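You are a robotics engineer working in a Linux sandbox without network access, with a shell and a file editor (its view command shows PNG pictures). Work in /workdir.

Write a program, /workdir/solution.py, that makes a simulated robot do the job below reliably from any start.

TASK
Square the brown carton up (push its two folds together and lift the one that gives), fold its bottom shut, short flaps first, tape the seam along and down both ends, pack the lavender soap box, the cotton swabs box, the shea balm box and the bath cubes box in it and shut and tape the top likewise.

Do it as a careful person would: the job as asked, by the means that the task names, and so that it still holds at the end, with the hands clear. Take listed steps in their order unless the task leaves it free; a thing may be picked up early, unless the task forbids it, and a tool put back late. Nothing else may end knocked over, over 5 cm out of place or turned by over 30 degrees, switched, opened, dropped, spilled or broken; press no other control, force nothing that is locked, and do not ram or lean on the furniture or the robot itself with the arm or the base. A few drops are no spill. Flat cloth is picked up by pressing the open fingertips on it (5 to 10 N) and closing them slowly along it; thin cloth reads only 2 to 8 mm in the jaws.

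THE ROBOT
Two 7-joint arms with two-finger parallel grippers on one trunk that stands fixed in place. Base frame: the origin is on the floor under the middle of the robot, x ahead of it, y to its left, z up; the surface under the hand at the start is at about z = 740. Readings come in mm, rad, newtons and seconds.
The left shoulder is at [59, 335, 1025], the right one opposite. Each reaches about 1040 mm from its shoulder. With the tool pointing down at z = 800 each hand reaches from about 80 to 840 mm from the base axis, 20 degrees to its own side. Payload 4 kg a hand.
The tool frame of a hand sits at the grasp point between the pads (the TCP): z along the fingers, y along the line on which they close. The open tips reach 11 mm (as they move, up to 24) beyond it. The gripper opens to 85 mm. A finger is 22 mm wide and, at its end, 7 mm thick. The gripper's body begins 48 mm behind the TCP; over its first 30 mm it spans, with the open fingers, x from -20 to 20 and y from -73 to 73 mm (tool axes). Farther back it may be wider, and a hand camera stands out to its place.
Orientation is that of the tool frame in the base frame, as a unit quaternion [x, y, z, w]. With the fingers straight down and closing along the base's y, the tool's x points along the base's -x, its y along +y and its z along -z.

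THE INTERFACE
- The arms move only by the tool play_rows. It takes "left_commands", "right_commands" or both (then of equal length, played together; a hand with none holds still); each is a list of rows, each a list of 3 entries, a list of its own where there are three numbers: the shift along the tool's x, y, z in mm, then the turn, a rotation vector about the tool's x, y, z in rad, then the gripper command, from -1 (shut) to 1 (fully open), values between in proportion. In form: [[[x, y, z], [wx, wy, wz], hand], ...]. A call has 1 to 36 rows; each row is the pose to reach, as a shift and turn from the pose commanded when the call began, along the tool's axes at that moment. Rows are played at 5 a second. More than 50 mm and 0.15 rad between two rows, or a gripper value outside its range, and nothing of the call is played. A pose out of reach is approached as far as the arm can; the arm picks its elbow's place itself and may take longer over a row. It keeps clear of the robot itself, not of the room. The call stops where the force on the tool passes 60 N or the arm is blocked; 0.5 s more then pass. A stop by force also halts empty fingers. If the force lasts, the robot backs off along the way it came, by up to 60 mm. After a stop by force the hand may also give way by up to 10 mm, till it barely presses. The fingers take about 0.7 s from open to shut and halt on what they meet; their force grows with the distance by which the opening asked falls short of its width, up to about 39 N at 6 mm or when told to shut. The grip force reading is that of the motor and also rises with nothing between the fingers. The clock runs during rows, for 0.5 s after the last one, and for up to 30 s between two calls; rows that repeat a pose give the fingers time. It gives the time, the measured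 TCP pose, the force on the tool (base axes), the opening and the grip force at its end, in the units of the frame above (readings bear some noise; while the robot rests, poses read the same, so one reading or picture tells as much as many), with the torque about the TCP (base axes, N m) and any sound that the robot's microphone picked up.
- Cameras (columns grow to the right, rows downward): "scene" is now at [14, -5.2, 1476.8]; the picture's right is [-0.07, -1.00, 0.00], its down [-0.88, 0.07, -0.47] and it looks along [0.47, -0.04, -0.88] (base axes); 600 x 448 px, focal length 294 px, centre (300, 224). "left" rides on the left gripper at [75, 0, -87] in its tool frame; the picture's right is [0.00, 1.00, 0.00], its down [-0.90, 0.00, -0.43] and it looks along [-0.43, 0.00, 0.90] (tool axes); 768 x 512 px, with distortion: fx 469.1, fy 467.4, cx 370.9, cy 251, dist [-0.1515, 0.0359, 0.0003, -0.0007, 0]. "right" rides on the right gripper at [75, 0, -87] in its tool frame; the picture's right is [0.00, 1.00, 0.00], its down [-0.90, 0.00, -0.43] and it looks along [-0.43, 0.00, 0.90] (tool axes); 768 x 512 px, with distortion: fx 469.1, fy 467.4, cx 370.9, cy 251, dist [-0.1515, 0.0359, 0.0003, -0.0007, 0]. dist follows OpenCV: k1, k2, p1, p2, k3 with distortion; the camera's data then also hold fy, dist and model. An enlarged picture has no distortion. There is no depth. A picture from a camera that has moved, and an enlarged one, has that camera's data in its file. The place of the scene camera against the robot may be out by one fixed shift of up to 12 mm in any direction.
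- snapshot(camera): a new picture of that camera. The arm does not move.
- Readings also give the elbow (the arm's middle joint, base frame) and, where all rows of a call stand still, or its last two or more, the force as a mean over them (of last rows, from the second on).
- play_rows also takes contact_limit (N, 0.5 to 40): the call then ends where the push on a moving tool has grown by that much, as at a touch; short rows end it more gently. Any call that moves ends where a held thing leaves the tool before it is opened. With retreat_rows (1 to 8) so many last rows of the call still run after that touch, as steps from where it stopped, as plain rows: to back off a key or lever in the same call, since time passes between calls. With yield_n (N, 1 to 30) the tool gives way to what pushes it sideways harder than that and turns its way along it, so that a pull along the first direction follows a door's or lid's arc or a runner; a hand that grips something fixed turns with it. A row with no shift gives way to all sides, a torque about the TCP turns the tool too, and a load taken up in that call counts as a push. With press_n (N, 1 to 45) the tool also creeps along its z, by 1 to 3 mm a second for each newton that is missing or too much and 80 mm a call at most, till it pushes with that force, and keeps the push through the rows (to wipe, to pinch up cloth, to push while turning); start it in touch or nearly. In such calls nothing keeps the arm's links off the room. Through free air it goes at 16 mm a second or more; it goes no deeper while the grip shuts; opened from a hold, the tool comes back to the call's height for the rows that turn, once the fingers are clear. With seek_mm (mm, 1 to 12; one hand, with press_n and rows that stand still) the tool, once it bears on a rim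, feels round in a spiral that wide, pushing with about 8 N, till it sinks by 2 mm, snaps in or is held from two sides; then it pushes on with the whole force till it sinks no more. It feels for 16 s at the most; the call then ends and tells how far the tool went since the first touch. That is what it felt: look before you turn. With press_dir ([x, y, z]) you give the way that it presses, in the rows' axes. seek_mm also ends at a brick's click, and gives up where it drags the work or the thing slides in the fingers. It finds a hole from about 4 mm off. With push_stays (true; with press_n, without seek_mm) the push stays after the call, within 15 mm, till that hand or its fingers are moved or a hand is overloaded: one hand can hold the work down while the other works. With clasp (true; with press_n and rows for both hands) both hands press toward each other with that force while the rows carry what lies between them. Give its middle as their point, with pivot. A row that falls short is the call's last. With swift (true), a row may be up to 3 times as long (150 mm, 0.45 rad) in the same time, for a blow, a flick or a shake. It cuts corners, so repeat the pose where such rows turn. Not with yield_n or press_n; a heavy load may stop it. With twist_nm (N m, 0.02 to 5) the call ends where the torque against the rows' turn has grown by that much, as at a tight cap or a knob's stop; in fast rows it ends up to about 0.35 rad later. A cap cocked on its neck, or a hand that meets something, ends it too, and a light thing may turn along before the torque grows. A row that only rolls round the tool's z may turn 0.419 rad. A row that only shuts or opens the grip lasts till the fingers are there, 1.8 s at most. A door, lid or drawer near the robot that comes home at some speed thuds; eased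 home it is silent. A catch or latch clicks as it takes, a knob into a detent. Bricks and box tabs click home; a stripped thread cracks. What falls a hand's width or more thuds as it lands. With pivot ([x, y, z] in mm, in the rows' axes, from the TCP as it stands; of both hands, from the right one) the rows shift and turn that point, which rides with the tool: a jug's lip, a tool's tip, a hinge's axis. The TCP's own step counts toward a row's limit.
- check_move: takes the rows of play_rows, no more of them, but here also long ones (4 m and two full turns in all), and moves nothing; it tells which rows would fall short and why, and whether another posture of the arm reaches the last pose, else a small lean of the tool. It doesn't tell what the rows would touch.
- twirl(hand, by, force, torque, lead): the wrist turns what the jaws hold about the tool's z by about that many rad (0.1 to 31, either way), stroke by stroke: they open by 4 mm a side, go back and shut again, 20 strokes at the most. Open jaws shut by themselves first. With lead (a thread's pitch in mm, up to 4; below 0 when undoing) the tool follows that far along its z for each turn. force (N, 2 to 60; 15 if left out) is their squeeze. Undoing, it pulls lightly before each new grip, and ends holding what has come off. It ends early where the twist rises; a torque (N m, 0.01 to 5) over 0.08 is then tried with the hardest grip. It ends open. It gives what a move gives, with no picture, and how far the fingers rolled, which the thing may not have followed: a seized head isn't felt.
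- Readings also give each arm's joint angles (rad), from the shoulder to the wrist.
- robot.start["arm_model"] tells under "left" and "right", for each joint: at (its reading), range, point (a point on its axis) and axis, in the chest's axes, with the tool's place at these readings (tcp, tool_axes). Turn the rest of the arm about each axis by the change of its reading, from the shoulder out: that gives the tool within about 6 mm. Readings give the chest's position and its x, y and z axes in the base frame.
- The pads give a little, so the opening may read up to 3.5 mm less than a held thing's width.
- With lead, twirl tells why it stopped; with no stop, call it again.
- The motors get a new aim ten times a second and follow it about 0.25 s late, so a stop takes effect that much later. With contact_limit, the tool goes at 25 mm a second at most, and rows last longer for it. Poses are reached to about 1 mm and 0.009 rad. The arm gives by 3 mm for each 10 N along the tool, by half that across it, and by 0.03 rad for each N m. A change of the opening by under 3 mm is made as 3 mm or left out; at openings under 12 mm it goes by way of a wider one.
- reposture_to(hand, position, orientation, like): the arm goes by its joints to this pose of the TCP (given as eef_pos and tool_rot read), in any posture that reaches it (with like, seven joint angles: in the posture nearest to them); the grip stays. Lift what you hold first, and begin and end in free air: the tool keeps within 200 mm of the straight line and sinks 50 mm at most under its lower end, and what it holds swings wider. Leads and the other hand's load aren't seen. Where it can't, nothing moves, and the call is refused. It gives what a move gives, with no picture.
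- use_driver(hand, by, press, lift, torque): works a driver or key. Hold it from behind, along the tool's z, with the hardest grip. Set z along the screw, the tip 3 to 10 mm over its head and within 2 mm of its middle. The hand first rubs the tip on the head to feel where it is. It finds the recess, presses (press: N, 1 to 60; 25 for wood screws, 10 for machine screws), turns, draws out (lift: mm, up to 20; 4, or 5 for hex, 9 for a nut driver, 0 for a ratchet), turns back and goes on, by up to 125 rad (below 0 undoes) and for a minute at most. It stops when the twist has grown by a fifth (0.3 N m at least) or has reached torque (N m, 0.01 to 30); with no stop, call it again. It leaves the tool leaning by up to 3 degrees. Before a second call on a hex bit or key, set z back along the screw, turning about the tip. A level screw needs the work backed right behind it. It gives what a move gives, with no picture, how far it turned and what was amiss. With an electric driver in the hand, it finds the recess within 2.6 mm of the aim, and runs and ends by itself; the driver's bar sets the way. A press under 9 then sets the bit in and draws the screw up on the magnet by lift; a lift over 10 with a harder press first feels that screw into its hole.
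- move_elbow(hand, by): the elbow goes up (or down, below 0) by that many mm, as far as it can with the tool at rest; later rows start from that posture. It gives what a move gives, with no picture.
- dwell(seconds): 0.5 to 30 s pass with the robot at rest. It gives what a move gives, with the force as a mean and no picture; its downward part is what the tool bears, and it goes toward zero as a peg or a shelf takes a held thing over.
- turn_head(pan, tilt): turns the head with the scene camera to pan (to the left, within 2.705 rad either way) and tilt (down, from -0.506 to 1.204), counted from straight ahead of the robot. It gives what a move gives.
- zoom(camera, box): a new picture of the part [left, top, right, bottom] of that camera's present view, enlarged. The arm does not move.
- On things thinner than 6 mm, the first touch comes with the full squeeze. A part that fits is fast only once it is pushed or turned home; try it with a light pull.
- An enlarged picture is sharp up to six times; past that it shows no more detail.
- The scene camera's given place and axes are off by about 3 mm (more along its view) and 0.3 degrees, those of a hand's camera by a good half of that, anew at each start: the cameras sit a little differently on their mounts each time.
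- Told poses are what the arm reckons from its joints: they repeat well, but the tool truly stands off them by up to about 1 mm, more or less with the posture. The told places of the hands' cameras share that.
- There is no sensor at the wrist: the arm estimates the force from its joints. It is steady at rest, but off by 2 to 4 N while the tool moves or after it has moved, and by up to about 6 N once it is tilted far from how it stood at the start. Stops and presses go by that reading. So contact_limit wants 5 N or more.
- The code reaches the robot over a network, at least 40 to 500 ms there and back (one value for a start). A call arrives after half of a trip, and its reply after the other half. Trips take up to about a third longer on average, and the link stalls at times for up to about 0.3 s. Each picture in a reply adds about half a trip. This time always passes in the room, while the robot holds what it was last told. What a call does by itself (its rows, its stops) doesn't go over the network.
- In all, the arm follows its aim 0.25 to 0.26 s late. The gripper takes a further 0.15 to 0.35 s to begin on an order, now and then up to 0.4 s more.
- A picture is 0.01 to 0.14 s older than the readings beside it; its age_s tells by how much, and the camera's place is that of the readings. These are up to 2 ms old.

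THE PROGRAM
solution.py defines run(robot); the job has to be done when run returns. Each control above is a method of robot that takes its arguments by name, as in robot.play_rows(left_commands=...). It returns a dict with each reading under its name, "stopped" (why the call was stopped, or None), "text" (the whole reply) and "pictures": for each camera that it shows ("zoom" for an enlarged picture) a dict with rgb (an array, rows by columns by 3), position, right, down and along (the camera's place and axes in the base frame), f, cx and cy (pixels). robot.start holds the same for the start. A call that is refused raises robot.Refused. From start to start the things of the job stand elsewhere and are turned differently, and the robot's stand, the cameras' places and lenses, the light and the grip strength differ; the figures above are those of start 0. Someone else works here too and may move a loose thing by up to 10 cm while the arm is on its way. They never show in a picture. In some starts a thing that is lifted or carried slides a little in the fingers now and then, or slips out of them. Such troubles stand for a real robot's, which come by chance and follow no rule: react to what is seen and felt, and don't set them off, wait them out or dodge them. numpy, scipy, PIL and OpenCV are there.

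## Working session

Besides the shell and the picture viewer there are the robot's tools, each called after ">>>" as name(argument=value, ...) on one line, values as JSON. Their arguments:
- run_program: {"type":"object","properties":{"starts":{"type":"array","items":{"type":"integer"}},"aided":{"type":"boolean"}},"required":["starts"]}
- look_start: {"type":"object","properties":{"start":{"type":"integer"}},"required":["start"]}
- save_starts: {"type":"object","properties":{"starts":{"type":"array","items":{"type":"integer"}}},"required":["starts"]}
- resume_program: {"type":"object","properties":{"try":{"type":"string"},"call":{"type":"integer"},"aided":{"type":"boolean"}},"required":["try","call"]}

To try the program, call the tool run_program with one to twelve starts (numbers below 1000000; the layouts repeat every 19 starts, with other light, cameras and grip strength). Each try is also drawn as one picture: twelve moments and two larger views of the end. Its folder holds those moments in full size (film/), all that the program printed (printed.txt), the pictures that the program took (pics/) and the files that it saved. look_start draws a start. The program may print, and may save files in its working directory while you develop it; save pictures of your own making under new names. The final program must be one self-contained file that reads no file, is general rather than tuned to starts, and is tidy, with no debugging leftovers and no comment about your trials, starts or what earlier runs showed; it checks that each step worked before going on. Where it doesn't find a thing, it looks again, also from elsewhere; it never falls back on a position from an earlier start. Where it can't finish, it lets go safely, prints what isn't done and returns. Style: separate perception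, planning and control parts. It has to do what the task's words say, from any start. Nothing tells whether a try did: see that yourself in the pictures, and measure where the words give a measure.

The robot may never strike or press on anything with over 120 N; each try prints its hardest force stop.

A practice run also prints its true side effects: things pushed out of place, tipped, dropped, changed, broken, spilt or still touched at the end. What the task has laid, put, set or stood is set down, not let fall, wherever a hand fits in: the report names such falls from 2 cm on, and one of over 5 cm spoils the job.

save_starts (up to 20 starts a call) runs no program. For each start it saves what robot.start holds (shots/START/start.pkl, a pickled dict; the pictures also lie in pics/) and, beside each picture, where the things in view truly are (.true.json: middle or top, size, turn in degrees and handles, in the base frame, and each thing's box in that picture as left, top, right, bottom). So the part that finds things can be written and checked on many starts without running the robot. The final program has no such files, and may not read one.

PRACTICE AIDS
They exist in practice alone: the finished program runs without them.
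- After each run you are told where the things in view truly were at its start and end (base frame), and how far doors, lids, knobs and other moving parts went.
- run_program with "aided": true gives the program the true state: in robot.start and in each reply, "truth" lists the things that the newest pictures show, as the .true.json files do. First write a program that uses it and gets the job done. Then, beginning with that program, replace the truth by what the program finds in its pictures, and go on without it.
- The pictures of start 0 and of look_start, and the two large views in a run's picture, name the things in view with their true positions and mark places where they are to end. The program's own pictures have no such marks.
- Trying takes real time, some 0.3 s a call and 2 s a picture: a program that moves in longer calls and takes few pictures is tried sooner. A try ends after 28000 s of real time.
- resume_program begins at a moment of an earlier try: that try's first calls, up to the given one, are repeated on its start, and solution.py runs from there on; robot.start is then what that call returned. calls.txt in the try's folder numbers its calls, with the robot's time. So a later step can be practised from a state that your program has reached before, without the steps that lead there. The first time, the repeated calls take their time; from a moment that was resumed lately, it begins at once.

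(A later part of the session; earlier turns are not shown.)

```bash
cd /workdir; cat dev/s/3_control.py dev/s/2_plan.py
```

```text
# ======================================================================================
# Control
# ======================================================================================

class Arms:
    """Moves the hands through poses in the base frame and keeps track of what they were last told."""

    ROWS_PER_CALL = 36

    def __init__(self, robot, models):
        self.robot, self.models, self.reading = robot, models, robot.start
        self.told = {hand: self.measured(hand) for hand in HANDS}
        self.held = {}      # the width of what each hand holds
        self.sounds = []

    def measured(self, hand):
        turn = Rotation.from_quat(self.reading[hand + "_tool_rot"]).as_matrix()
        return Pose(np.array(self.reading[hand + "_eef_pos"], float), turn, self.opening(hand))

    def opening(self, hand):
        return float(self.reading[hand + "_opening"])

    def joints(self, hand):
        return np.array(self.reading[hand + "_joint angles"], float)

    def force(self, hand):
        return np.array(self.reading[hand + "_ft_force"], float)

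    def torque(self, hand):
        return np.array(self.reading[hand + "_torque"], float)

    def give(self, hand):
        """How far a load has pushed the hand off the pose it was told."""
        return self.measured(hand).p - self.told[hand].p

    def heard(self, sound):
        return any(sound in line for line in self.sounds)

    def _check_loads(self):
        for hand, width in list(self.held.items()):
            squeezed = self.opening(hand) > self.told[hand].gap + 0.8 and self.reading[hand + "_gripper_force"] > 3
            if not squeezed or abs(self.opening(hand) - width) > 5:
                del self.held[hand]
                raise Trouble(f"the {hand} hand has lost its hold")

    def _note(self, reading):
        self.reading = reading
        self.sounds += [line for line in reading["text"].splitlines() if line.startswith("heard")]

    def _adopt(self, hand):
        self.told[hand] = self.measured(hand).opened(self.told[hand].gap)

    def _rows(self, legs, step, turn):
        """Poses for each hand, row by row, through its waypoints; the hands pass their waypoints together."""
        now = {hand: self.told[hand] for hand in legs}
        rows = []
        for i in range(max(map(len, legs.values()))):
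            goal = {hand: poses[min(i, len(poses) - 1)] for hand, poses in legs.items()}
            count = max(max(np.linalg.norm(goal[hand].p - now[hand].p) / step,
                            np.linalg.norm(now[hand].turn_to(goal[hand])) / turn) for hand in legs)
            count = max(1, int(np.ceil(count - 1e-6)))
            rows += [{hand: now[hand].toward(goal[hand], k / count) for hand in legs} for k in range(1, count + 1)]
            now = goal
        return rows

    def _play(self, rows, options):
        """One call. Returns the number of rows that were done, and why it stopped, if it did."""
        commands = {}
        for hand in rows[0]:
            start = self.told[hand]
            commands[hand + "_commands"] = [
                [(start.R.T @ (row[hand].p - start.p)).tolist(), start.turn_to(row[hand]).tolist(),
                 float(np.clip(2 * row[hand].gap / FULL_GAP - 1, -1, 1))] for row in rows]
        try:
            self._note(self.robot.play_rows(**commands, **options))
        except self.robot.Refused as refusal:
            raise Trouble(f"a move was refused: {refusal}") from refusal
        stop = self.reading["stopped"]
        if not stop:
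            self.told.update(rows[-1])
            short = [line for line in self.reading["text"].splitlines() if "out of reach" in line]
            for hand in rows[0]:
                if any(line.startswith(hand) for line in short):
                    self._adopt(hand)
            return len(rows), short[0] if short else None
        number = re.search(r"row (\d+)", stop)
        done = min(int(number.group(1)), len(rows)) if number else len(rows)
        self.told.update(rows[done - 1])
        for hand in HANDS:
            self._adopt(hand)
        return done, stop

    def reposture(self, hand, pose, q=None):
        """Go by the joints to a nearby pose in free air, in this posture or the usual one."""
        q = self.models[hand].usual(pose) if q is None else q
        try:
            self._note(self.robot.reposture_to(hand=hand, position=pose.p.tolist(), like=q.tolist(),
                                               orientation=Rotation.from_matrix(pose.R).as_quat().tolist()))
        except self.robot.Refused:
            return
        self.told[hand] = pose.opened(self.told[hand].gap)

    def unwind(self, hand):
        """Bring an arm whose hand is far from everything into its usual posture, if it is not."""
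        model, q = self.models[hand], self.joints(hand)
        if q[1] < 0.05 or q[5] < 0.1 or abs(q[4]) > 2 or model.swivel(model.forward(q)[2]) < 3:
            self.reposture(hand, self.told[hand])

    def _set_elbow(self, hand, q):
        """Swing the elbow to its place in this posture, with the tool at rest."""
        model = self.models[hand]
        now = model.forward(self.joints(hand))[2]
        if model.swivel(now) < 2:
            return self.reposture(hand, self.told[hand], q)
        try:
            self._note(self.robot.move_elbow(hand=hand, by=float(model.forward(q)[2][3, 2] - now[3, 2])))
        except self.robot.Refused:
            pass

    def ready_elbow(self, hand, poses, enough=0.05, avoid=()):
        """Set the elbow so that the arm can follow the poses. Returns how many of them it then can."""
        model, q = self.models[hand], self.joints(hand)
        margins = model.margins_along(q, poses, avoid)
        if margins.min() >= enough:
            return len(poses)

        def merit(margins, swivel):
            return np.minimum.accumulate(np.minimum(margins, 0.35)).mean() + min(margins.min(), 0.35) - abs(swivel - 40) / 900

        best = (merit(margins, 40), margins, None)
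        for swivel, posture in model.swung(q, self.told[hand]):
            margins = model.margins_along(posture, poses, avoid)
            if merit(margins, swivel) > best[0] + 0.01:
                best = (merit(margins, swivel), margins, posture)
        _, margins, posture = best
        if posture is not None:
            self._set_elbow(hand, posture)
        tight = np.flatnonzero(margins < min(0.04, margins[0] - 0.01))
        return max(2, tight[0] - 2) if len(tight) else len(poses)

    def prepare(self, left=None, right=None, avoid=()):
        """Set the elbows for a whole manoeuvre while the hands are still free."""
        for hand, poses in zip(HANDS, (left, right)):
            if poses is not None:
                self.ready_elbow(hand, [row[hand] for row in self._rows({hand: list(poses)}, 60, 0.2)], 0.25, avoid)

    def move(self, left=None, right=None, step=45.0, turn=0.13, rest=0, **options):
        """Play waypoints (or one pose) for one hand or both. Returns whether a touch ended it early."""
        legs = {hand: [poses] if isinstance(poses, Pose) else list(poses)
                for hand, poses in zip(HANDS, (left, right)) if poses is not None}
        rows = self._rows(legs, step, turn)
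        rows += rows[-1:] * rest
        for _ in range(len(rows) + 4):
            if not rows:
                break
            before = dict(self.told)
            count = min(self.ready_elbow(hand, [row[hand] for row in rows[:self.ROWS_PER_CALL]]) for hand in rows[0])
            done, stop = self._play(rows[:count], options)
            self._check_loads()
            if not stop:
                rows = rows[done:]
            elif "left the tool" in stop:
                # Fingers that come free of a load read like a loss, so go on.
                rest_of = [{**before, **row} for row in rows[done - 1:]]
                rows = self._rows({hand: [row[hand] for row in rest_of] for hand in HANDS}, step, turn)
            elif "contact_limit" in options and "out of reach" not in stop:
                return True
            else:
                raise Trouble(stop)
        return False

    def grip(self, hand, gap):
        self.move(**{hand: self.told[hand].opened(gap)}, rest=4)

    def take(self, hand, gap, width):
        self.grip(hand, gap)
        self.held[hand] = width
        self._check_loads()

    def release(self, hand, gap):
        del self.held[hand]
        self.grip(hand, gap)

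    def lift(self, left=None, right=None, step=30.0):
        """Shift the hands by these vectors."""
        shifts = {hand: shift for hand, shift in zip(HANDS, (left, right)) if shift is not None}
        self.move(**{hand: self.told[hand].moved(shift) for hand, shift in shifts.items()}, step=step)

    def _roll_path(self, hand, goal):
        """Waypoints to the goal that roll the way round for which the wrist has the room."""
        start = self.told[hand]
        upright = [spin_between(pose.R[:, 2], -Z) @ pose.R for pose in (start, goal)]
        roll = np.degrees(np.arctan2(np.cross(upright[0][:, 0], upright[1][:, 0])[2], upright[0][:, 0] @ upright[1][:, 0]))
        model, best = self.models[hand], None
        for angle in (roll, roll - 360 * np.sign(roll)):
            path = []
            for share in np.linspace(0, 1, 9)[1:]:
                along = unit((1 - share) * start.R[:, 2] + share * goal.R[:, 2])
                R = spin_between(-Z, along) @ spin(Z, share * angle) @ upright[0]
                path.append(Pose(start.p + share * (goal.p - start.p), R, goal.gap))
            q, beyond = self.joints(hand), 0.0
            for pose in path:
                q = model.follow(q, pose, limited=False)[0]
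                beyond = max(beyond, abs(q[6]) - 2.6)
            cost = beyond + abs(angle) / 720
            if best is None or cost < best[0]:
                best = (cost, path)
        return best[1]

    def carry(self, hand, goal):
        """Go to a pose in free air with a long load, by the way that leaves the joints the most room."""
        start, model = self.told[hand], self.models[hand]
        best = (-np.inf, None)
        for share, turned, inward in itertools.product((0.25, 0.5), (0.25, 0.5, 0.75), (0, 60, 120)):
            via = start.toward(goal, turned)
            p = start.p + share * (goal.p - start.p)
            via = replace(via, p=p + inward * unit((model.shoulder - p) * [1, 1, 0])).level(max(start.p[2], goal.p[2]) - 30)
            rows = [row[hand] for row in self._rows({hand: [via, goal]}, 80, 0.25)]
            merit = min(model.margins_along(self.joints(hand), rows).min(), 0.25) - inward / 3000
            best = max(best, (merit, via), key=lambda option: option[0])
        self.move(**{hand: [best[1], goal]}, step=30, turn=0.1)

    def swing(self, left=None, right=None):
        """Go straight to poses in free air, however far the hands have to roll."""
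        self.move(**{hand: self._roll_path(hand, goal) for hand, goal in zip(HANDS, (left, right)) if goal is not None},
                  turn=0.145)


# ======================================================================================
# Planning: hand poses for each manoeuvre, and where on the table to do them
# ======================================================================================

FOLD_GAP = 68.0             # the fingers' spread on the flat carton and on its end walls
CLASP_HALF = 108.0          # a clasp aims this far from the middle, so that it squeezes gently
CLASP_TILT, TURN_TILT = 50.0, 12.0
HOLD_SIDE = 33.0            # the hand on the short flaps leaves this room for the first long flap
START_LEAN, FIRST_LEAN, TOP_LEAN, END_LEAN, CUT_LEAN = 10.0, 15.0, 20.0, 54.0, 34.0
START_DEPTH, END_DEPTH = 51.0, 47.0             # the tape runs to about the middle of each end wall
WALL_ROLL = OUT_LONG + ROLLER_RADIUS            # the roller's middle as it touches an end wall

# Places of the roller's middle as (along the seam, above the top, lean of the gun).
APPROACH = ((-72, 82, FIRST_LEAN), (-80, 42, FIRST_LEAN), (-OUT_LONG, 27, FIRST_LEAN),
            (-WALL_ROLL - 6, 18, FIRST_LEAN), (-WALL_ROLL - 13, 0, FIRST_LEAN), (-WALL_ROLL - 13, -START_DEPTH, START_LEAN))
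STRIP = ((-WALL_ROLL, -START_DEPTH, START_LEAN), (-HALF_LONG, 12, FIRST_LEAN), (HALF_LONG, 12, TOP_LEAN),
         (WALL_ROLL, 0, END_LEAN), (WALL_ROLL, -END_DEPTH, END_LEAN), (WALL_ROLL + 20, -END_DEPTH, CUT_LEAN))
STACK_OFFSET, GRIP_DEPTH = 49.0, 18.0
CARRY_HEIGHT = TABLE + RIM_UPRIGHT + FLAP + 65      # of the TCP with a box in the hand

# The carton's section about the clasped point as (away from the robot, up), before each quarter turn.
QUARTER_TURNS = {
    "tube": ((-FLAT_HALF, FLAT_HALF), (-OUT_SHORT, OUT_SHORT)),
    "inverted": ((-OUT_SHORT, OUT_SHORT), (-FLAT_HALF, WALL / 2 + BOARD)),
    "lying": ((-FLAT_HALF + 12, WALL / 2 + BOARD + 12), (-OUT_SHORT, OUT_SHORT)),
}


def slide_poses(flat, height):
    """Both hands on top of the flat carton."""
    return (Pose.touching(flat.at(FLAT_LEFT + 40, 0, height), axes(-Z, flat.u), 0.0),
            Pose.touching(flat.at(FLAT_RIGHT - 40, 0, height), axes(-Z, flat.u), 0.0))


def flat_viewing_poses(flat):
    """Both hands with their cameras looking down on the flat carton."""
    return [Pose(flat.at(HALF_SHORT + side * 110, 55, 215), axes(-Z, flat.w), FULL_GAP) for side in (-1, 1)]


def left_fold_pose(flat, tilt, push):
    """The left fingers against the fold that stays on the table."""
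    spot = flat.at(FLAT_LEFT + push, 0, 0.6 + 2 * PAD_HALF * sin(tilt) + 4 * ramp(tilt, 10, 30))
    return Pose.touching(spot, leaning(-flat.u, tilt, -flat.u), FOLD_GAP, x=-PAD_HALF)


def right_fold_pose(flat, angle, push=0.0, press=0.0, hooked=False):
    """The right fingers on the fold that rises, with the end walls at this angle to the table.

    The near finger keeps to the wall; on the way up the far one swings over the top to press on it.
    """
    u, w = flat.u, flat.w
    dip, swing = (1.0, 1.0) if hooked else (ramp(angle, 45, 62), ramp(angle, 60, 82))
    closing = cos(13 * dip) * (u * sin(55 * swing) - w * cos(55 * swing)) - sin(13 * dip) * Z
    fingers = unit(-Z + closing * closing[2])
    side = np.cross(closing, fingers)
    R = axes(fingers, side * np.sign(side @ (u + w)))
    short = 2 * HALF_SHORT
    height = short * sin(angle) - 4 * ramp(angle, 10, 30) - press
    along = HALF_LONG + short * cos(angle) + BOARD * sin(angle)
    if angle > 80:
        along -= max(0.0, BOARD + short * sin(angle) - height) * cos(angle) / sin(angle)
    spot = flat.at(along - push, -FOLD_GAP / 2, height) - FOLD_GAP / 2 * closing
    return Pose.touching(spot, R, FOLD_GAP, x=-PAD_HALF)


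def clasp_poses(middle, u, half, tilt, pitch=0.0):
    """Both hands against the end walls, leaning out by tilt and toward the robot by pitch."""
    up = cos(pitch) * Z - sin(pitch) * np.cross(Z, u)
    poses = []
    for out in (-u, u):
        R = axes(-sin(tilt) * out - cos(tilt) * up, -cos(tilt) * out + sin(tilt) * up)
< truncated lines 302-386 >
...  frame = pose.R @ self.R.T
        return pose.p - frame @ self.p, frame

    def lying(self, gun, gap):
        return self.hand(gun.at(0, 0, GUN_PLANE), gun.frame, gap)

    def rolling(self, carton, rim, along, above, lean):
        """The roller's middle in the seam's plane, with the gun leaning from upright toward the last end."""
        frame = axes(carton.w, -cos(lean) * Z - sin(lean) * carton.u)
        return self.hand(carton.at(along, 0, rim + BOARD + above) - frame @ GUN_ROLLER, frame)

    def balls(self, pose):
        """The gun's bulk as (middle, radius), for the hand at this pose."""
        origin, frame = self.gun(pose)
        return [(origin + frame @ GUN_BUTT, 20), (origin + frame @ GUN_HUB, ROLL_RADIUS + 3)]

    def start_balls(self, carton, rim):
        """Where the gun is while the left hand holds the seam."""
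        return [ball for where in (APPROACH[0], APPROACH[-1], (-78, 6, FIRST_LEAN))
                for ball in self.balls(self.rolling(carton, rim, *where))]

    def secure(self):
        """Whether the handle is still well between the pads, at a tilt that the arm can work with."""
        along, _, up = self.p - GUN_GRIP
        return -25 < along < 14 and up < 12 and -11 < self.tilt < 48

    def roller(self, pose):
        origin, frame = self.gun(pose)
        return origin + frame @ GUN_ROLLER


def stacked(box, carton, packed):
    """The box in either end of the carton with its w axis toward the middle, on what is packed there; the lower first.

    The places of the packed boxes are in the carton's frame.
    """
    options = []
    for end in (-1, 1):
        under = Place(end * STACK_OFFSET, 0, end * 90).spread(np.mgrid[-0.5:0.5:9j, -0.5:0.5:9j].T * box.size[:2])
        base = max([FLOOR] + [other.top for other in packed if other.clearance(under).min() < 1])
        options.append(replace(box, place=carton.shifted(end * STACK_OFFSET, turn=end * 90), base=base))
    return sorted(options, key=lambda option: option.base)


def box_pose(box, along=6.0, across=0.0):
    """The left hand shut on a box, with the camera toward its w axis and this far from its middle."""
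    return Pose.touching(box.place.at(across, along, box.top - GRIP_DEPTH), axes(-Z, box.place.w), box.size[0])


def packing_poses(carton):
    """The left hand over both ends of the open carton."""
    return [Pose(carton.at(end * STACK_OFFSET), axes(-Z, -end * carton.u), 0).level(CARRY_HEIGHT) for end in (-1, 1)]


def outline(u0, u1, w0, w1, step=25.0):
    """Points round a rectangle, as (u, w)."""
    us, ws = (np.linspace(a, b, 2 + int((b - a) / step)) for a, b in ((u0, u1), (w0, w1)))
    return np.array([(u, w) for u in us for w in (w0, w1)] + [(u, w) for u in (u0, u1) for w in ws])


CARTON_SIDES = (-OUT_LONG, OUT_LONG, -OUT_SHORT, OUT_SHORT)
HAND_OUTLINE = np.vstack([outline(-20, 20, -73, 73), outline(-40, 76, -47, 47), outline(-52, 96, -18, 18)])
HAND_ROOM = 8.0             # what a hand that takes a box needs between itself and the carton


def hand_room(pose, carton):
    """How far a hand that points down stays from the open carton."""
    return carton.outside(pose.p[:2] + HAND_OUTLINE @ pose.R[:2, :2].T, *CARTON_SIDES).min()


class SitePlanner:
    """Chooses places where the carton fits and both arms have room. Margins are in rad, or mm / 150."""

    SWIVELS = np.arange(0.0, 91.0, 10.0)
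    CHEST_FRONT, CHEST_TOP = 170.0, 897.0

    def __init__(self, models, table):
        self.models, self.table = models, table
        self.sites = np.array([(x, y, 0.0) for x in range(320, 600, 10) for y in range(-340, -30, 10)])

    def margins(self, hand, pose, sites, load=(), avoid=()):
        """The margin of a pose that is shifted to each site, for each swivel of the elbow.

        The balls of `load` ride with the hand; the forearm keeps off those of `avoid`.
        """
        arm = self.models[hand]
        p, (side, _, along) = pose.p + sites, pose.R.T
        wrists = p - arm.hand * along
        elbows = arm.elbows(wrists, self.SWIVELS)
        span = np.linalg.norm(wrists - arm.shoulder, axis=1)
        bend = (span ** 2 - arm.upper ** 2 - arm.fore ** 2) / (2 * arm.upper * arm.fore)
        elbow_joint = np.arccos(np.clip(bend, -1, 1))
        wrist_joint = np.arccos(np.clip((wrists[:, None] - elbows) @ along / arm.fore, -1, 1))
        joints = np.minimum(arm.high[3] - elbow_joint + 0.1, elbow_joint - 0.25 - np.maximum(0, bend - 1))
        joints = np.minimum(joints[:, None], np.minimum(arm.high[5] - wrist_joint, wrist_joint - 0.15))
        room = elbows[..., 2] - (TABLE + 200)
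        balls = [(p, 25), (p - 60 * along, 60), (p - 97 * along + 80 * side, 22), (p - 130 * along, 42)]
        balls += [(point + sites, radius) for point, radius in load]
        for point, radius in balls:
            room = np.minimum(room, line_distance(point[:, None], arm.shoulder, elbows) - ARM_RADIUS - radius)
        for point, radius in avoid:
            room = np.minimum(room, line_distance((point + sites)[:, None], elbows, wrists[:, None]) - ARM_RADIUS - radius)
        for point, radius in balls + [(p - 220 * along, 42), (wrists, ARM_RADIUS)]:
            chest = np.hypot(np.maximum(0, point[:, 0] - self.CHEST_FRONT), np.maximum(0, point[:, 2] - self.CHEST_TOP))
            post = line_distance(point, arm.shoulder, arm.shoulder - 130 * Z) - 50
            free = np.minimum(np.minimum(chest, post), self.table.leaflet_distance(point) - 10)
            room = np.minimum(room, free[:, None] - radius)
        return np.minimum(joints, room / 150)

    def floor_margin(self, yaw, points, sites, spare):
        """The margin of an outline to the things on the table; negative where it has less than `spare`."""
        spots = sites[:, None, :2] + Place(0, 0, yaw).spread(points)
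        return (self.table.clearance(spots).min(1) - spare) / 60

    def edge_margin(self, yaw, sites):
        """How well the middle of each wall stands inside the table's edge."""
        walls = np.array([(-OUT_LONG, 0), (OUT_LONG, 0), (0, -OUT_SHORT), (0, OUT_SHORT)])
        return (self.table.inside(sites[:, None, :2] + Place(0, 0, yaw).spread(walls)).min(1) - 10) / 120

    def turning_site(self, near, flat):
        """Where to tip the carton over, and the hands' pitch at the start; if flat, it is also opened there."""
        footprint = [outline(-185, 185, -FLAT_HALF, FLAT_HALF)]
        if flat:
            footprint = [outline(-OUT_LONG, FLAT_RIGHT, -FLAT_HALF, FLAT_HALF),
                         outline(FLAT_LEFT - 34, FLAT_RIGHT + 32, -45, 45)]
        best = (-np.inf,)
        for yaw, pitch in itertools.product((-102, -96, -90, -84, -78), (40, 30, 20)):
            origin = Place(0, 0, yaw)
            score = np.minimum(self.floor_margin(yaw, np.vstack(footprint), self.sites, 2),
                               self.edge_margin(yaw, self.sites))
            poses = [clasp_poses(origin.at(0, 0, height), origin.u, half, CLASP_TILT, pitch - turned)
                     for height, turned in ((OUT_SHORT, 0), (FLAT_HALF, 0), (FLAT_HALF, 90), (70, 90))
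                     for half in (CLASP_HALF, 135)]
            if flat:
                poses += [(left_fold_pose(origin, 30, 0), right_fold_pose(origin, angle)) for angle in (2, 96, 140)]
            for pair in poses:
                for hand, pose in zip(HANDS, pair):
                    score = np.minimum(score, self.margins(hand, pose, self.sites).max(1))
            away = np.hypot(self.sites[:, 0] - near.x, self.sites[:, 1] - near.y)
            score = np.minimum(score, 0.3) - away / 6000 - abs(yaw + 90) / 600 + pitch / 1500
            i = score.argmax()
            best = max(best, (score[i], *self.sites[i, :2], yaw, pitch))
        if best[0] < -0.1:
            raise Trouble("there is no room on the table to turn the carton over")
        return Place(*best[1:4]), best[4]

    def gun_hold(self, gun):
        """The most tilted hold, up to 25 degrees, in which the right arm reaches the gun."""
        for tilt in (25, 20, 15, 10, 5):
            hold = GunHold.tilted(tilt)
            if self.margins("right", hold.lying(gun, 0), np.zeros((1, 3))).max() > 0.13:
                return hold
        return GunHold.tilted(0)

    def viewing_pose(self, carton, rim):
        """The left hand with its camera looking down on the open carton from its left."""
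        return Pose(carton.at(0, 0, rim + FLAP + 80) + 150 * Y, leaning(Y, 15, Y), FULL_GAP)

    def end_viewing_pose(self, hand, carton, rim):
        """A hand with its camera on the end wall on its side."""
        out = -self.models[hand].side * carton.u
        options = []
        for turn, across, tilt in itertools.product((0, 30, -30, 60, -60), (0, -40, 40), (10, 0)):
            side = spin(Z, turn) @ out
            R = leaning(side, tilt, side)
            pose = Pose(carton.at(0, across, rim + 170) + (OUT_LONG + 100) * out - R @ HAND_CAMERA, R, FULL_GAP)
            margin = min(self.margins(hand, pose, np.zeros((1, 3))).max(), 0.35)
            options.append((margin - abs(turn) / 600 - abs(across) / 800 + tilt / 500, pose))
        return max(options, key=lambda option: option[0])[1]

    def gun_rest(self, gun, hold):
        """The hand's pose for laying the gun down; where that tilt is out of reach, the table turns it in the fingers."""
        rest = hold.lying(gun, 0)
        while rest.R[:, 2] @ gun.u > 0.05 and self.margins("right", rest, np.zeros((1, 3))).max() < 0.1:
            rest = replace(rest, R=spin(gun.w, 3) @ rest.R)
        return rest

    def taping_margin(self, origin, hold, sites, rim):
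        """The margin of both arms along the whole strip, each with its elbow at its best place."""
        right = [hold.rolling(origin, rim, *where) for where in APPROACH + STRIP]
        right = [self.margins("right", pose, sites, load=hold.balls(pose)) for pose in right]
        left = [self.margins("left", seam_hold_pose(origin, rim, press), sites, avoid=hold.start_balls(origin, rim))
                for press in (0, -65)]
        return np.minimum(np.min(left, 0).max(1), np.min(right, 0).max(1))

    def taping_site(self, hold, rim):
        """Where to shut and tape the carton, and to pack it if it stands upright."""
        best = (-np.inf,)
        for yaw in range(-170, -124, 5):
            origin = Place(0, 0, yaw)
            score = np.minimum(self.floor_margin(yaw, outline(*CARTON_SIDES), self.sites, 8), self.edge_margin(yaw, self.sites))
            sites = self.sites[score > -0.1]
            score = np.minimum(score[score > -0.1], self.taping_margin(origin, hold, sites, rim))
            poses = [(hand, pose.moved(lift * Z)) for angle, lift in ((0, 40), (45, 0), (90, 0))
                     for hand, pose in zip(HANDS, short_flap_poses(origin, rim, angle, angle, back=lift / 2))]
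            poses += [(hand, long_flap_pose(origin, rim, side, angle).moved(lift * Z))
                      for hand, side in zip(HANDS, (-1, 1)) for angle, lift in ((0, 30), (90, 0))]
            poses += [("left", side_hold_pose(origin, rim, 0))]
            if rim == RIM_UPRIGHT:
                poses += [("left", pose) for pose in packing_poses(origin)]
            for hand, pose in poses:
                score = np.minimum(score, self.margins(hand, pose, sites).max(1))
            if len(sites):
                i = score.argmax()
                best = max(best, (score[i], *sites[i, :2], yaw))
        if best[0] < -0.05:
            raise Trouble("there is no room on the table to tape the carton")
        return Place(*best[1:])

    def site_clear_of(self, grasp, carton):
        """The nearest place where the open carton can be packed and leaves the left hand room for this grasp."""
        origin = Place(0, 0, carton.yaw)
        room = np.array([hand_room(grasp.moved(-site), origin) for site in self.sites])
        score = np.min([(room - HAND_ROOM) / 120, self.edge_margin(carton.yaw, self.sites),
                        self.floor_margin(carton.yaw, outline(*CARTON_SIDES), self.sites, 8),
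                        self.margins("right", pinch_pose(origin, RIM_UPRIGHT, 0), self.sites).max(1),
                        *[self.margins("left", pose, self.sites).max(1) for pose in packing_poses(origin)]], 0)
        i = np.argmax(np.minimum(score, 0.12) - np.hypot(self.sites[:, 0] - carton.x, self.sites[:, 1] - carton.y) / 1000)
        if score[i] < 0:
            raise Trouble("there is no room to draw the carton away from the box")
        return Place(*self.sites[i, :2], carton.yaw)

    def box_grip(self, box, others, carton, quarters=range(4)):
        """The box with its w axis to the best side for the camera, and the open left hand where it has the most room."""
        finger, options = outline(0, 9, -PAD_HALF, PAD_HALF, 6), []
        for turned in map(box.turned, quarters):
            place, (width, length, _) = turned.place, turned.size
            if width > FULL_GAP - 16:
                continue
            pose, model = box_pose(turned), self.models["left"]
            ease = min(self.margins("left", pose, np.zeros((1, 3))).max(), np.pi - 0.1 - abs(model.usual(pose)[6]), 0.25)
            for along, left, right in itertools.product(np.arange(0, min(36, length / 2 - 6), 3), *[(11, 8, 5, 3.5, 2.5)] * 2):
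                pads = place.spread(np.vstack([(finger + (width / 2 + slack, along)) * (side, 1)
                                               for side, slack in ((-1, left), (1, right))]))
                grasp = box_pose(turned, along, (right - left) / 2).opened(width + left + right)
                room = min(left, right, hand_room(grasp, carton) / 2, *[other.clearance(pads).min() + 1 for other in others])
                score = min(room, 6) + room / 10 - abs(along - 6) / 20 - abs(left - right) / 10 + 12 * ease + place.w @ (X - Y) / 4
                options.append((score, turned, grasp))
        if not options:
            raise Trouble(f"the {box.name} lies so that it cannot be taken")
        return max(options, key=lambda option: option[0])[1:]

    def slide_path(self, start, goal):
        """Places by which the flat carton gets to the goal with the most room."""
        points = outline(FLAT_LEFT, FLAT_RIGHT, -FLAT_HALF, FLAT_HALF)
        middle = (FLAT_LEFT + FLAT_RIGHT) / 2
        a, b = start.shifted(middle), goal.shifted(middle)
        best = None
        for turned, dx, dy in itertools.product((0.5, 0.15, 0.85), (0, -25, -50), (0, -25, 25)):
            half = a.toward(b, 0.5)
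            via = Place(half.x + dx, half.y + dy, a.toward(b, turned).yaw)
            path = [p.toward(q, f).shifted(-middle) for p, q in ((a, via), (via, b)) for f in (0.25, 0.5, 0.75, 1)]
            room = [self.table.clearance(p.spread(points)).min() for p in path]
            score = np.minimum(room, 25).sum() + 4 * min(min(room), 15) - np.hypot(dx, dy) / 10
            if best is None or score > best[0]:
                best = (score, path)
        return best[1]
```

View /tmp/m.png

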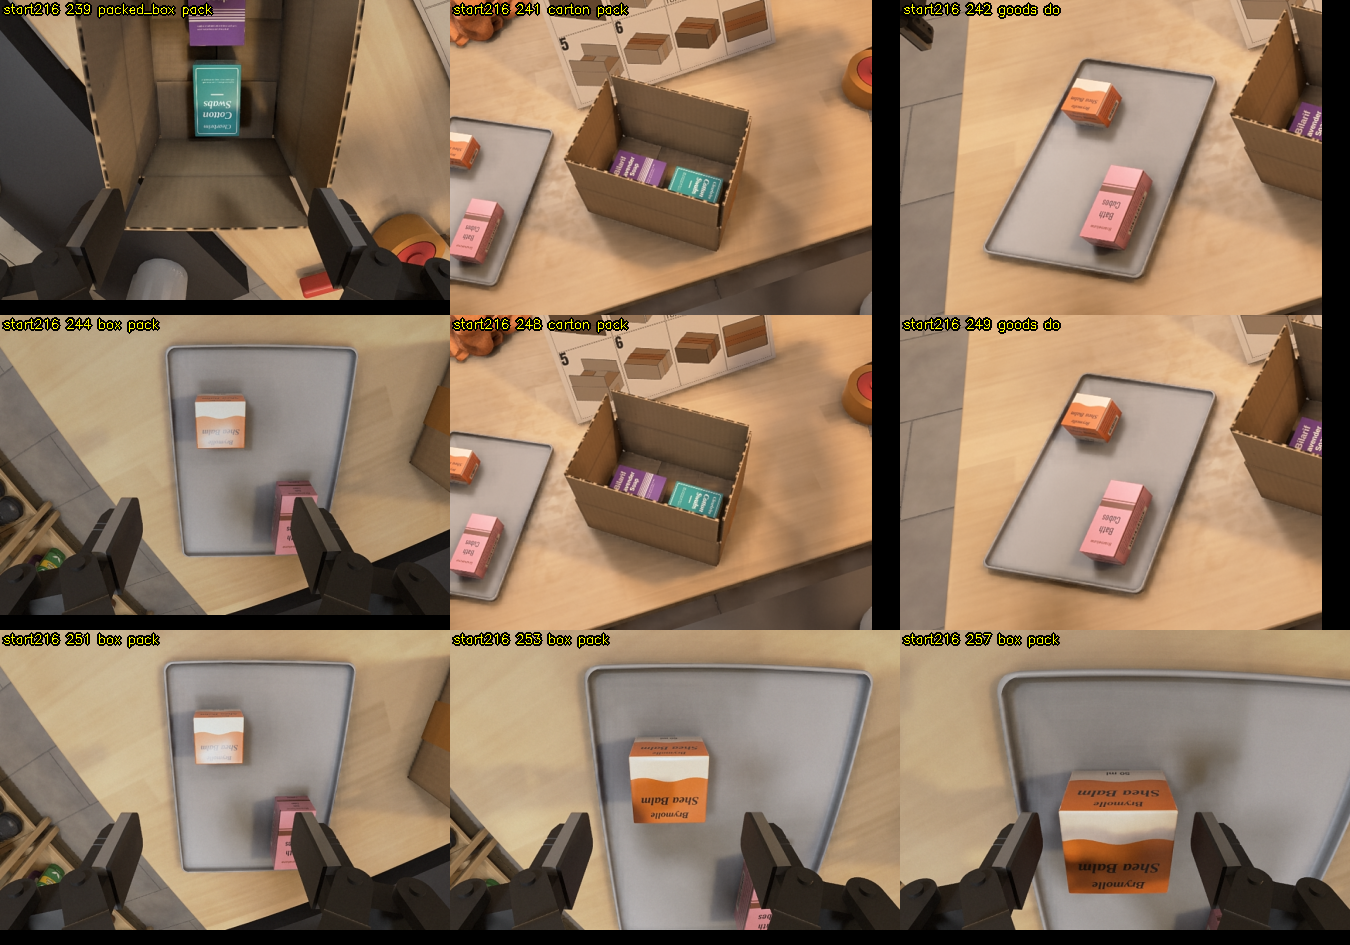

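```bash
cd /workdir; export OMP_NUM_THREADS=1 OPENBLAS_NUM_THREADS=1; cat dev/s/1_a_view.py; cat dev/margins.py; cat dev/p.py
```

```text
# ======================================================================================
# Perception: models of the things are fitted to the edges and colours of pictures
# ======================================================================================

def rise(x, start, end):
    return np.clip((x - start) / (end - start), 0, 1)


def smooth(image, sigma):
    return cv2.GaussianBlur(image, (0, 0), sigma)


class View:
    """A picture with its camera, whose place may be corrected by a shift. Hulls of points hide parts of it."""

    # Hue, how far it may be off, and the saturations at which the colour sets in and is sure.
    COLOURS = {
        "kraft": (30, 14, 0.12, 0.25), "red": (3, 13, 0.42, 0.55), "orange": (24, 13, 0.52, 0.66),
        "purple": (280, 50, 0.08, 0.2), "teal": (168, 45, 0.08, 0.2), "pink": (352, 24, 0.12, 0.22),
    }

    def __init__(self, picture, shift=(0, 0, 0), hulls=()):
        self.rgb = np.asarray(picture["rgb"], np.float32)[..., :3]
        self.position = np.array(picture["position"], float) + shift
        self.axes = np.array([picture[name] for name in ("right", "down", "along")], float)
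        self.focal = np.array([picture["f"], picture.get("fy", picture["f"])], float)
        self.centre = np.array([picture["cx"], picture["cy"]], float) - 0.5
        self.distortion = np.array(picture.get("dist", np.zeros(5)), float)
        self.size = np.array(self.rgb.shape[1::-1])
        self.clear = np.zeros(self.rgb.shape[:2], np.float32)
        self.clear[3:-3, 3:-3] = 1
        self._maps = {}
        for points in hulls:
            if np.min((points - self.position) @ self.axes[2]) > 10:
                cv2.fillConvexPoly(self.clear, cv2.convexHull(np.int32(self.project(points))), 0)

    def project(self, points):
        """Columns and rows of points; those behind or far beside the camera land outside the picture."""
        local = (points - self.position) @ self.axes.T
        flat = np.clip(local[..., :2] / np.maximum(local[..., 2:], 1.0), -1.5, 1.5)
        if self.distortion.any():
            k1, k2, p1, p2, k3 = self.distortion
            x, y = flat[..., 0], flat[..., 1]
            r2 = x * x + y * y
            gain = 1 + r2 * (k1 + r2 * (k2 + r2 * k3))
            flat = np.stack([x * gain + 2 * p1 * x * y + p2 * (r2 + 2 * x * x),
                             y * gain + p1 * (r2 + 2 * y * y) + 2 * p2 * x * y], -1)
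        return self.centre + self.focal * flat

    def scale(self, point):
        """Pixels for each mm at a point."""
        return self.focal[0] / max(30.0, (point - self.position) @ self.axes[2])

    def _edges(self):
        """How distinct the edge at each pixel is (0 to 1), times the cosine and sine of twice its direction."""
        red, green, blue = np.log(smooth(self.rgb, 0.8) + 12).transpose(2, 0, 1)
        channels = np.dstack([(red + green + blue) / 3, smooth(red - green, 0.7), smooth(blue - green, 0.7)])
        dx, dy = (cv2.Sobel(channels, cv2.CV_32F, *order, scale=1 / 8) for order in ((1, 0), (0, 1)))
        turned = np.dstack([np.sum(dy * dy - dx * dx, -1), -2 * np.sum(dx * dy, -1)])
        strength = np.sqrt(np.linalg.norm(turned, axis=-1))
        around = smooth(strength, 3.5)
        peak = cv2.dilate(strength, np.ones((5, 5)))
        grain = max(0.004, 2 * np.median(strength))
        distinct = np.maximum(strength - 0.8 * around, 0) / (np.maximum(peak - 0.8 * around, 0) + grain)
        return turned * (distinct / (strength ** 2 + 1e-12))[..., None]

    def _colour(self, name):
        """How well each pixel has the colour (0 to 1)."""
        if name.startswith("not "):
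            return 1 - self._colour(name[4:])
        hue, saturation, value = cv2.split(cv2.cvtColor(smooth(self.rgb, 1.0) / 255, cv2.COLOR_RGB2HSV))
        if name.startswith("glossy "):
            return np.maximum(self._colour(name[7:]), 0.5 * rise(value, 0.8, 0.92))
        if name == "tabletop":
            return self._colour("kraft") * rise(value, 0.4, 0.55)
        if name == "black":
            return rise(value, 0.36, 0.24)
        if name in ("grey", "paper"):
            wood = np.median(saturation[self._colour("kraft") > 0.9])
            return rise(saturation / wood, *((0.65, 0.45) if name == "grey" else (0.85, 0.65))) * rise(value, 0.2, 0.3)
        middle, spread, faint, sure = self.COLOURS[name]
        return rise(np.abs(wrap(hue - middle)), spread, 0.7 * spread) * rise(saturation, faint, sure) * rise(value, 0.08, 0.16)

    def _map(self, name, blur):
        """Edges or a colour, blurred by about so many pixels; the last channel tells where the picture is clear."""
        level = int(np.clip(np.round(2 * np.log2(max(blur, 0.5))), -2, 10))
        if name not in self._maps:
            found = self._edges() if name == "edges" else self._colour(name)[..., None]
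            self._maps[name] = np.float32(np.dstack([found * self.clear[..., None], self.clear]))
        if (name, level) not in self._maps:
            image = smooth(self._maps[name], 2 ** (level / 2))
            if name == "edges":
                image[..., :2] *= np.hypot(1, 2 ** (level / 2) / 1.6)
                image[..., :2] /= np.maximum(1, np.linalg.norm(image[..., :2], axis=-1, keepdims=True))
            self._maps[name, level] = image
        return self._maps[name, level]

    def sample(self, name, points, blur=0.0):
        """A map at rows of points."""
        return cv2.remap(self._map(name, blur), np.float32(self.project(points)), None, cv2.INTER_LINEAR)

    def edge_match(self, points, ahead, blur):
        """How well an edge runs from each point toward the one ahead (-1 to 1), and whether the point is clear."""
        step = self.project(ahead) - self.project(points)
        x, y = step[..., 0], step[..., 1]
        found = self.sample("edges", points, blur)
        return (found[..., 0] * (x * x - y * y) + found[..., 1] * 2 * x * y) / (x * x + y * y + 1e-9), found[..., 2]

    def shows_tape(self, start, way, across):
        """Whether 10 mm of a lane from this point on stand out from the card on both sides of it, as tape does."""
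        def mean(offset):
            offsets = np.outer((-1, 1), TAPE_HALF + offset + np.arange(-3, 4)).reshape(-1, 1, 1)
            points = start + np.arange(10)[:, None] * way + offsets * across
            return np.log(cv2.remap(self.rgb, np.float32(self.project(points)), None, cv2.INTER_LINEAR).mean((0, 1)) + 8)

        contrast = mean(-8) - mean(8)
        return contrast[0] - contrast[1] > 0.025 or np.abs(contrast).max() > 0.07


@dataclass(frozen=True, eq=False)
class Slab:
    """A cuboid: a corner, its axes as columns, and its size along them."""
    corner: np.ndarray
    axes: np.ndarray
    size: tuple

    @staticmethod
    def spanning(x, y, z):
        low, high = np.array([x, y, z], float).T
        return Slab(low, np.eye(3), tuple(high - low))

    def at(self, shares):
        return self.corner + (np.array(shares, float) * self.size) @ self.axes.T

    def placed(self, origin, frame):
        return Slab(origin + frame @ self.corner, frame @ self.axes, self.size)

    def corners(self):
        return self.at(list(itertools.product((0, 1), repeat=3)))

    def sides(self):
        """The twelve edges, as pairs of corners in shares of the size."""
        return [(a, b) for a, b in itertools.combinations(itertools.product((0, 1), repeat=3), 2)
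                if np.abs(np.subtract(a, b)).sum() == 1]

    def edges(self, step):
        return np.concatenate([line(*self.at(pair), step) for pair in self.sides()])

    def spots(self, step):
        """Points on all faces, clear of the edges."""
        counts = np.maximum(1, np.round(np.array(self.size) / step))
        shares = [(np.arange(count) + 0.5) / count for count in counts]
        faces = [itertools.product(*shares[:i], (0, 1), *shares[i + 1:]) for i in range(3)]
        return self.at([share for face in faces for share in face])

    def hides(self, eye, points):
        start = (eye - self.corner) @ self.axes
        way = (points - eye) @ self.axes + 1e-9
        low, high = (0.3 - start) / way, (np.array(self.size) - 0.3 - start) / way
        enter, leave = np.minimum(low, high).max(-1), np.maximum(low, high).min(-1)
        return (enter < leave) & (enter < 1) & (leave > 0)


def line(a, b, step):
    """Edge points from a to b, each with a point 1 mm further on."""
    count = int(np.linalg.norm(b - a) / step + 0.5)
    points = a + ((np.arange(count) + 0.5) / max(count, 1))[:, None] * (b - a)
    return np.stack([points, points + unit(b - a)], 1)


def circle(middle, radius, step):
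    """Edge points round a level circle."""
    angles = np.linspace(0, 2 * np.pi, int(2 * np.pi * radius / step), endpoint=False)[:, None] + [0, 1 / radius]
    return middle + radius * np.stack([np.cos(angles), np.sin(angles), 0 * angles], -1)


def loop(corners, step):
    """Edge points round a polygon."""
    return np.concatenate([line(a, b, step) for a, b in zip(corners, np.roll(corners, -1, 0))])


def rectangle(half_x, half_y, z=0.0):
    return np.array([(-half_x, -half_y, z), (half_x, -half_y, z), (half_x, half_y, z), (-half_x, half_y, z)])


@dataclass(frozen=True, eq=False)
class Model:
    """A thing in its own frame: points on its edges, coloured spots, and the slabs that may hide them."""
    edges: np.ndarray
    spacing: float
    spots: dict
    slabs: list

    def screens(self, place):
        """Its slabs as it stands at a place."""
        return [slab.placed(place.at(), place.frame) for slab in self.slabs]

    def seen_from(self, eye, screens=()):
        """The visible edge points, their weights, and the visible spots. Edges that lie close together share a weight."""
        def seen(points, beside=False):
            hidden = np.zeros(len(points), bool)
            for slab in [*self.slabs, *screens]:
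                hidden |= slab.hides(eye, eye + 3 * (points - eye) if beside and slab in self.slabs else points)
            return ~hidden

        edges = self.edges[seen(self.edges[:, 0])]
        rays = (edges - eye) * np.linalg.norm(eye) / np.linalg.norm(edges - eye, axis=-1, keepdims=True)
        points, ways = rays[:, 0], rays[:, 1] - rays[:, 0]
        ways = ways / (np.linalg.norm(ways, axis=-1, keepdims=True) + 1e-9)
        along = ways @ points.T - np.sum(ways * points, -1, keepdims=True)
        across = np.sqrt(np.abs(distance.cdist(points, points, "sqeuclidean") - along ** 2))
        near = rise(np.abs(along), self.spacing, 0) * rise(across, self.spacing / 2, self.spacing / 4) * (ways @ ways.T) ** 2
        colours = {name: spots[seen(spots, name.startswith("not "))] for name, spots in self.spots.items()}
        return edges, 1 / np.maximum(1, near.sum(1)), colours


@dataclass(frozen=True, eq=False)
class Fit:
    """Three numbers that place a model, the evidence for it, and how well its visible edges and spots match (0 to 1)."""
    values: np.ndarray
    score: float
    edges: float
    colour: float
    seen: float

    @property
    def place(self):
        return Place(*map(float, self.values))

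    def good(self, edges=0.2, together=0.0):
        """Whether enough is in view, and the edges, alone and together with the colour, match better than this."""
        return self.seen > 15 and self.edges > edges and self.edges + self.colour > together


def on_table(values, height=0.0):
    """Origins and frames for rows of (x, y, yaw)."""
    frames = Rotation.from_rotvec(np.radians(values[:, 2:]) * Z).as_matrix()
    return np.c_[values[:, :2], np.full(len(values), TABLE + height)], frames


class Fitter:
    """Searches for the three numbers that put a model on its picture; `placing` makes origins and frames of them."""

    EDGE_BAR, COLOUR_BAR = 0.2, 0.5     # what a visible point has to match to count in favour
    FINEST = 0.3

    def __init__(self, views, placing=on_table, screens=(), softness=0.5):
        self.views, self.placing, self.screens, self.softness = views, placing, screens, softness

    def _visible(self, model, values):
        (origin,), (frame,) = self.placing(values[None])
        screens = [slab.placed(-frame.T @ origin, frame.T) for slab in self.screens]
        return [model.seen_from(frame.T @ (view.position - origin), screens) for view in self.views]

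    def _sums(self, parts, values, step):
        """For each row of values: the summed match and count of the edge points, the spots on the thing, and those beside it."""
        origins, frames = self.placing(values)
        origins, frames, thin = origins[:, None], frames.transpose(0, 2, 1), int(np.clip(step / 3, 1, 3))
        sums = np.zeros((3, 2, len(values)))
        for view, (edges, weights, colours) in zip(self.views, parts):
            blur = max(0.5 * step, self.softness) * view.scale(origins.mean((0, 1)))
            if len(edges):
                points, ahead = (edges[::thin, i] @ frames + origins for i in (0, 1))
                sums[0] += thin * (np.array(view.edge_match(points, ahead, blur)) @ weights[::thin])
            for name, spots in colours.items():
                if len(spots):
                    sums[1 + name.startswith("not ")] += view.sample(name, spots @ frames + origins, blur).sum(1).T
        return sums

    def _best(self, parts, values, step, count=1):
        """The best rows of values that are not each other's neighbours."""
        edges, on, beside = np.dstack([self._sums(parts, values[i:i + 1500], step) for i in range(0, len(values), 1500)])
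        scores = (1, -self.EDGE_BAR) @ edges + (1, -self.COLOUR_BAR) @ (on + beside)
        fits = []
        for _ in range(count):
            i = scores.argmax()
            fits.append(Fit(values[i], scores[i], edges[0, i] / (edges[1, i] + 1), on[0, i] / (on[1, i] + 1), edges[1, i]))
            scores = np.where(np.linalg.norm(values - values[i], axis=1) < 2.5 * step, -np.inf, scores)
        return fits

    def rate(self, model, values, step=FINEST):
        values = np.array(values, float)
        return self._best(self._visible(model, values), values[None], step)[0]

    def refine(self, model, values, steps, finest=FINEST):
        """Climb from the values with ever shorter steps; the first of the steps is in mm."""
        values, steps = np.array(values, float), np.array(steps, float)
        around = np.array(list(itertools.product((0, -1, 1), repeat=3)))
        parts = self._visible(model, values)
        while True:
            for _ in range(4):
                fit, = self._best(parts, values + around * steps, steps[0])
                values, before = fit.values, values
                if np.array_equal(values, before):
                    break
            if steps[0] <= finest:
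                return self.rate(model, values, finest)
            steps /= 2

    def search(self, model, values, spans, steps, tries=5):
        """The best fit within the spans on either side of the values."""
        values, steps = np.array(values, float), np.array(steps, float)
        ranges = [step * np.arange(-round(span / step), round(span / step) + 1) for span, step in zip(spans, steps)]
        starts = []
        for turns in np.array_split(ranges[2], 1 + int(np.ptp(ranges[2]) / 45)):
            grid = values + np.array(list(itertools.product(*ranges[:2], turns)))
            starts += self._best(self._visible(model, grid.mean(0)), grid, steps[0], tries)
        starts = [fit.values for fit in sorted(starts, key=lambda fit: -fit.score)[:tries]] + [values]
        best = max((self.refine(model, start, steps / 2, finest=1.3) for start in starts), key=lambda fit: fit.score)
        return self.refine(model, best.values, steps / max(steps[0], 2))
import re,sys,glob,collections,numpy as np
S=collections.defaultdict(list)
for pat in sys.argv[1:]:
  for f in sorted(glob.glob(f'/workdir/runs/{pat}/log.txt')):
    prev=''
    for l in open(f):
        if not l.startswith('   >'):
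            m=re.match(r'\d+ \d+s (\w+) (\S+)',l)
            if m: prev=m.group(2)
            continue
        name=l.split()[1]
        fits=re.findall(r'\[e(-?[\d.]+) c([\d.]+) n(\d+) s(-?\d+)',l)
        err=re.search(r'err \[([^\]]*)\]',l); err=np.array(err.group(1).split(),float) if err else None
        key=name+' '+re.sub(r':\d+','',prev).split('<')[0]
        if name=='box': key+=prev.split('<')[0].split(':')[1]
        if name=='carton': key='carton '+(re.search(r'\) (\w+) ',l).group(1) if ')' in l.split('[')[0] else 'None')
        S[key].append((f.split('/')[-2],[tuple(map(float,x)) for x in fits],err,l))
for k,v in sorted(S.items()):
    F=np.array([x for _,fs,_,_ in v for x in fs]); E=np.array([e for _,_,e,_ in v if e is not None])
    print(f'{k:34s} n={len(v):3d}', (f'e {F[:,0].min():.2f}/{np.median(F[:,0]):.2f} c {F[:,1].min():.2f}/{np.median(F[:,1]):.2f} seen {F[:,2].min():.0f}' if len(F) else ''), (f'err max {np.abs(E).max(0).round(1)}' if len(E) else ''))
"""offline perception helpers"""
import os,sys,pickle,glob,time
os.environ['OMP_NUM_THREADS']=os.environ['OPENBLAS_NUM_THREADS']='1'
src=''.join(open(f'/workdir/dev/s/{f}').read() for f in sorted(os.listdir('/workdir/dev/s')) if f.endswith('.py'))
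open('/tmp/prog.py','w').write(src); exec(compile(src,'/tmp/prog.py','exec'))
_h=open('/workdir/dev/h.py').read(); exec(_h[_h.index('def true_carton'):_h.index('class TruthSight')]); exec(_h[_h.index('KINDS = '):_h.index('def run(')])
sys.path.insert(0,'/workdir/dev'); from sh import shots,montage
cv2.setNumThreads(1); np.set_printoptions(precision=1,suppress=True,linewidth=200)
LAY=pickle.load(open('/workdir/dev/layouts.pkl','rb')); START=pickle.load(open('/workdir/shots/0/start.pkl','rb'))
def V(p): return np.array([p.x,p.y,p.yaw])
def draw(view,model,origin,frame,k=1,col=(0,255,0),im=None):
    if im is None: im=cv2.resize(np.uint8(view.rgb),None,fx=k,fy=k,interpolation=cv2.INTER_CUBIC)
    m=model.seen_from(frame.T@(view.position-origin))
    for p in (view.project(m[0][:,0]@frame.T+origin)+.5)*k-.5: cv2.circle(im,tuple(np.int32(np.round(p*8))),8,col,-1,cv2.LINE_AA,3)
    for n,s in m[2].items():
        for p in (view.project(s@frame.T+origin)+.5)*k-.5: cv2.circle(im,tuple(np.int32(np.round(p*8))),10,(0,0,255),-1,cv2.LINE_AA,3)
    return im

MOD={h:ArmModel(START,h) for h in HANDS}
def hand_pose(r,h): return Pose(np.array(r[h+'_eef_pos'],float),Rotation.from_quat(r[h+'_tool_rot']).as_matrix(),float(r[h+'_opening']))
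def hulls_of(s): return [x for h in HANDS for x in arm_hulls(MOD[h].forward(np.array(s['reading'][h+'_joint angles']))[2],hand_pose(s['reading'],h))]
def view_of(s,shift=(0,0,0)): return View(s['picture'],shift,hulls_of(s))
def masked(v): return np.uint8(v.rgb*(0.55+0.45*v.clear[...,None])+(1-v.clear[...,None])*[0,0,90])
def rect(view,origin,frame,z,x0,x1,y0,y1,k=3,model=None,gain=1.0):
    xs,ys=np.meshgrid(np.arange(x0,x1,1/k),np.arange(y1,y0,-1/k))
    P=origin+np.dstack([xs,ys,0*xs+z])@frame.T
    im=np.uint8(np.clip(gain*cv2.remap(view.rgb,np.float32(view.project(P)),None,cv2.INTER_CUBIC),0,255))
    for x in range(x0//10*10+10,x1,10): cv2.line(im,(int((x-x0)*k),0),(int((x-x0)*k),8),(0,255,0)); x%20 or cv2.putText(im,str(x),(int((x-x0)*k)-10,20),0,0.35,(0,255,0))
    for y in range(y0//20*20+20,y1,20): cv2.line(im,(0,int((y1-y)*k)),(8,int((y1-y)*k)),(0,255,0)); cv2.putText(im,str(y),(10,int((y1-y)*k)+4),0,0.35,(0,255,0))
    if model is not None:
        eye=frame.T@(view.position-origin); E=model.seen_from(eye)[0][:,0]; E=eye+(E-eye)*((z-eye[2])/(E[:,2:]-eye[2]))
        for p in E: cv2.circle(im,(int((p[0]-x0)*k*8),int((y1-p[1])*k*8)),8,(0,255,255),-1,cv2.LINE_AA,3)
    return im
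_M={}
def mount_of(s):
    k=int(s['f'].split('start')[1].split('/')[0]); h=s['camera']
    if (k,h) not in _M:
        f=f'/workdir/shots/{k}/start.pkl'
        if os.path.exists(f): st=pickle.load(open(f,'rb')); _M[k,h]=camera_mount(st['pictures'][h],hand_pose(st,h))
        else: _M[k,h]=HAND_CAMERA
    return _M[k,h]
SHIFT={'start0': (-5.2,-5.1,16.5), 'start7': (1.9,-4.4,10.9), 'start1': (-3.6,-0.5,13.6), 'start10': (-4.5,1.5,8.0), 'start12': (3.0,-2.1,10.4), 'start16': (-2.2,-1.0,8.1), 'start17': (6.5,7,1.8), 'start18': (4.5,-1.0,5.0), 'start2': (-0.1,3.6,9.4), 'start26': (0.1,-7.4,6.5), 'start8': (1.2,-5.5,12.0)}
def good_view(s):
    if s['camera']=='scene': return view_of(s,SHIFT.get(s['f'].split('/')[-2][4:],(0,0,8)))
    p=hand_pose(s['reading'],s['camera']); return view_of(s,p.p+p.R@mount_of(s)-np.array(s['picture']['position']))
from multiprocessing import Pool
def over(pattern,fn):
    return sum(Pool(2).map(fn,[r.split('/')[-1] for r in sorted(glob.glob('/workdir/runs/'+pattern))]),[])
def stats(name,A):
    A=np.array(A,float); np.set_printoptions(precision=2); print(name,len(A),'mean',A.mean(0),'sd',A.std(0),'\n   min',A.min(0),'max',A.max(0))
def true_hold(s):
    t=s['truth']['red tape gun']; m=hand_pose(s['reading'],'right'); c,h=m.R.T@(t['centre']-m.p),m.R.T@(t['handles'][0]-m.p)
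    tilt=np.degrees(np.arctan2((c-h)[2],(c-h)[0])); R=leaning(-X,tilt,X); p=-R@c; p[1]=GUN_GRIP[1]; return GunHold(p,R),m
def shot(r,n): s=pickle.load(open(f'/workdir/runs/{r}/shot_{n:03d}.pkl','rb')); s['f']=f'/workdir/runs/{r}/x'; return s
```

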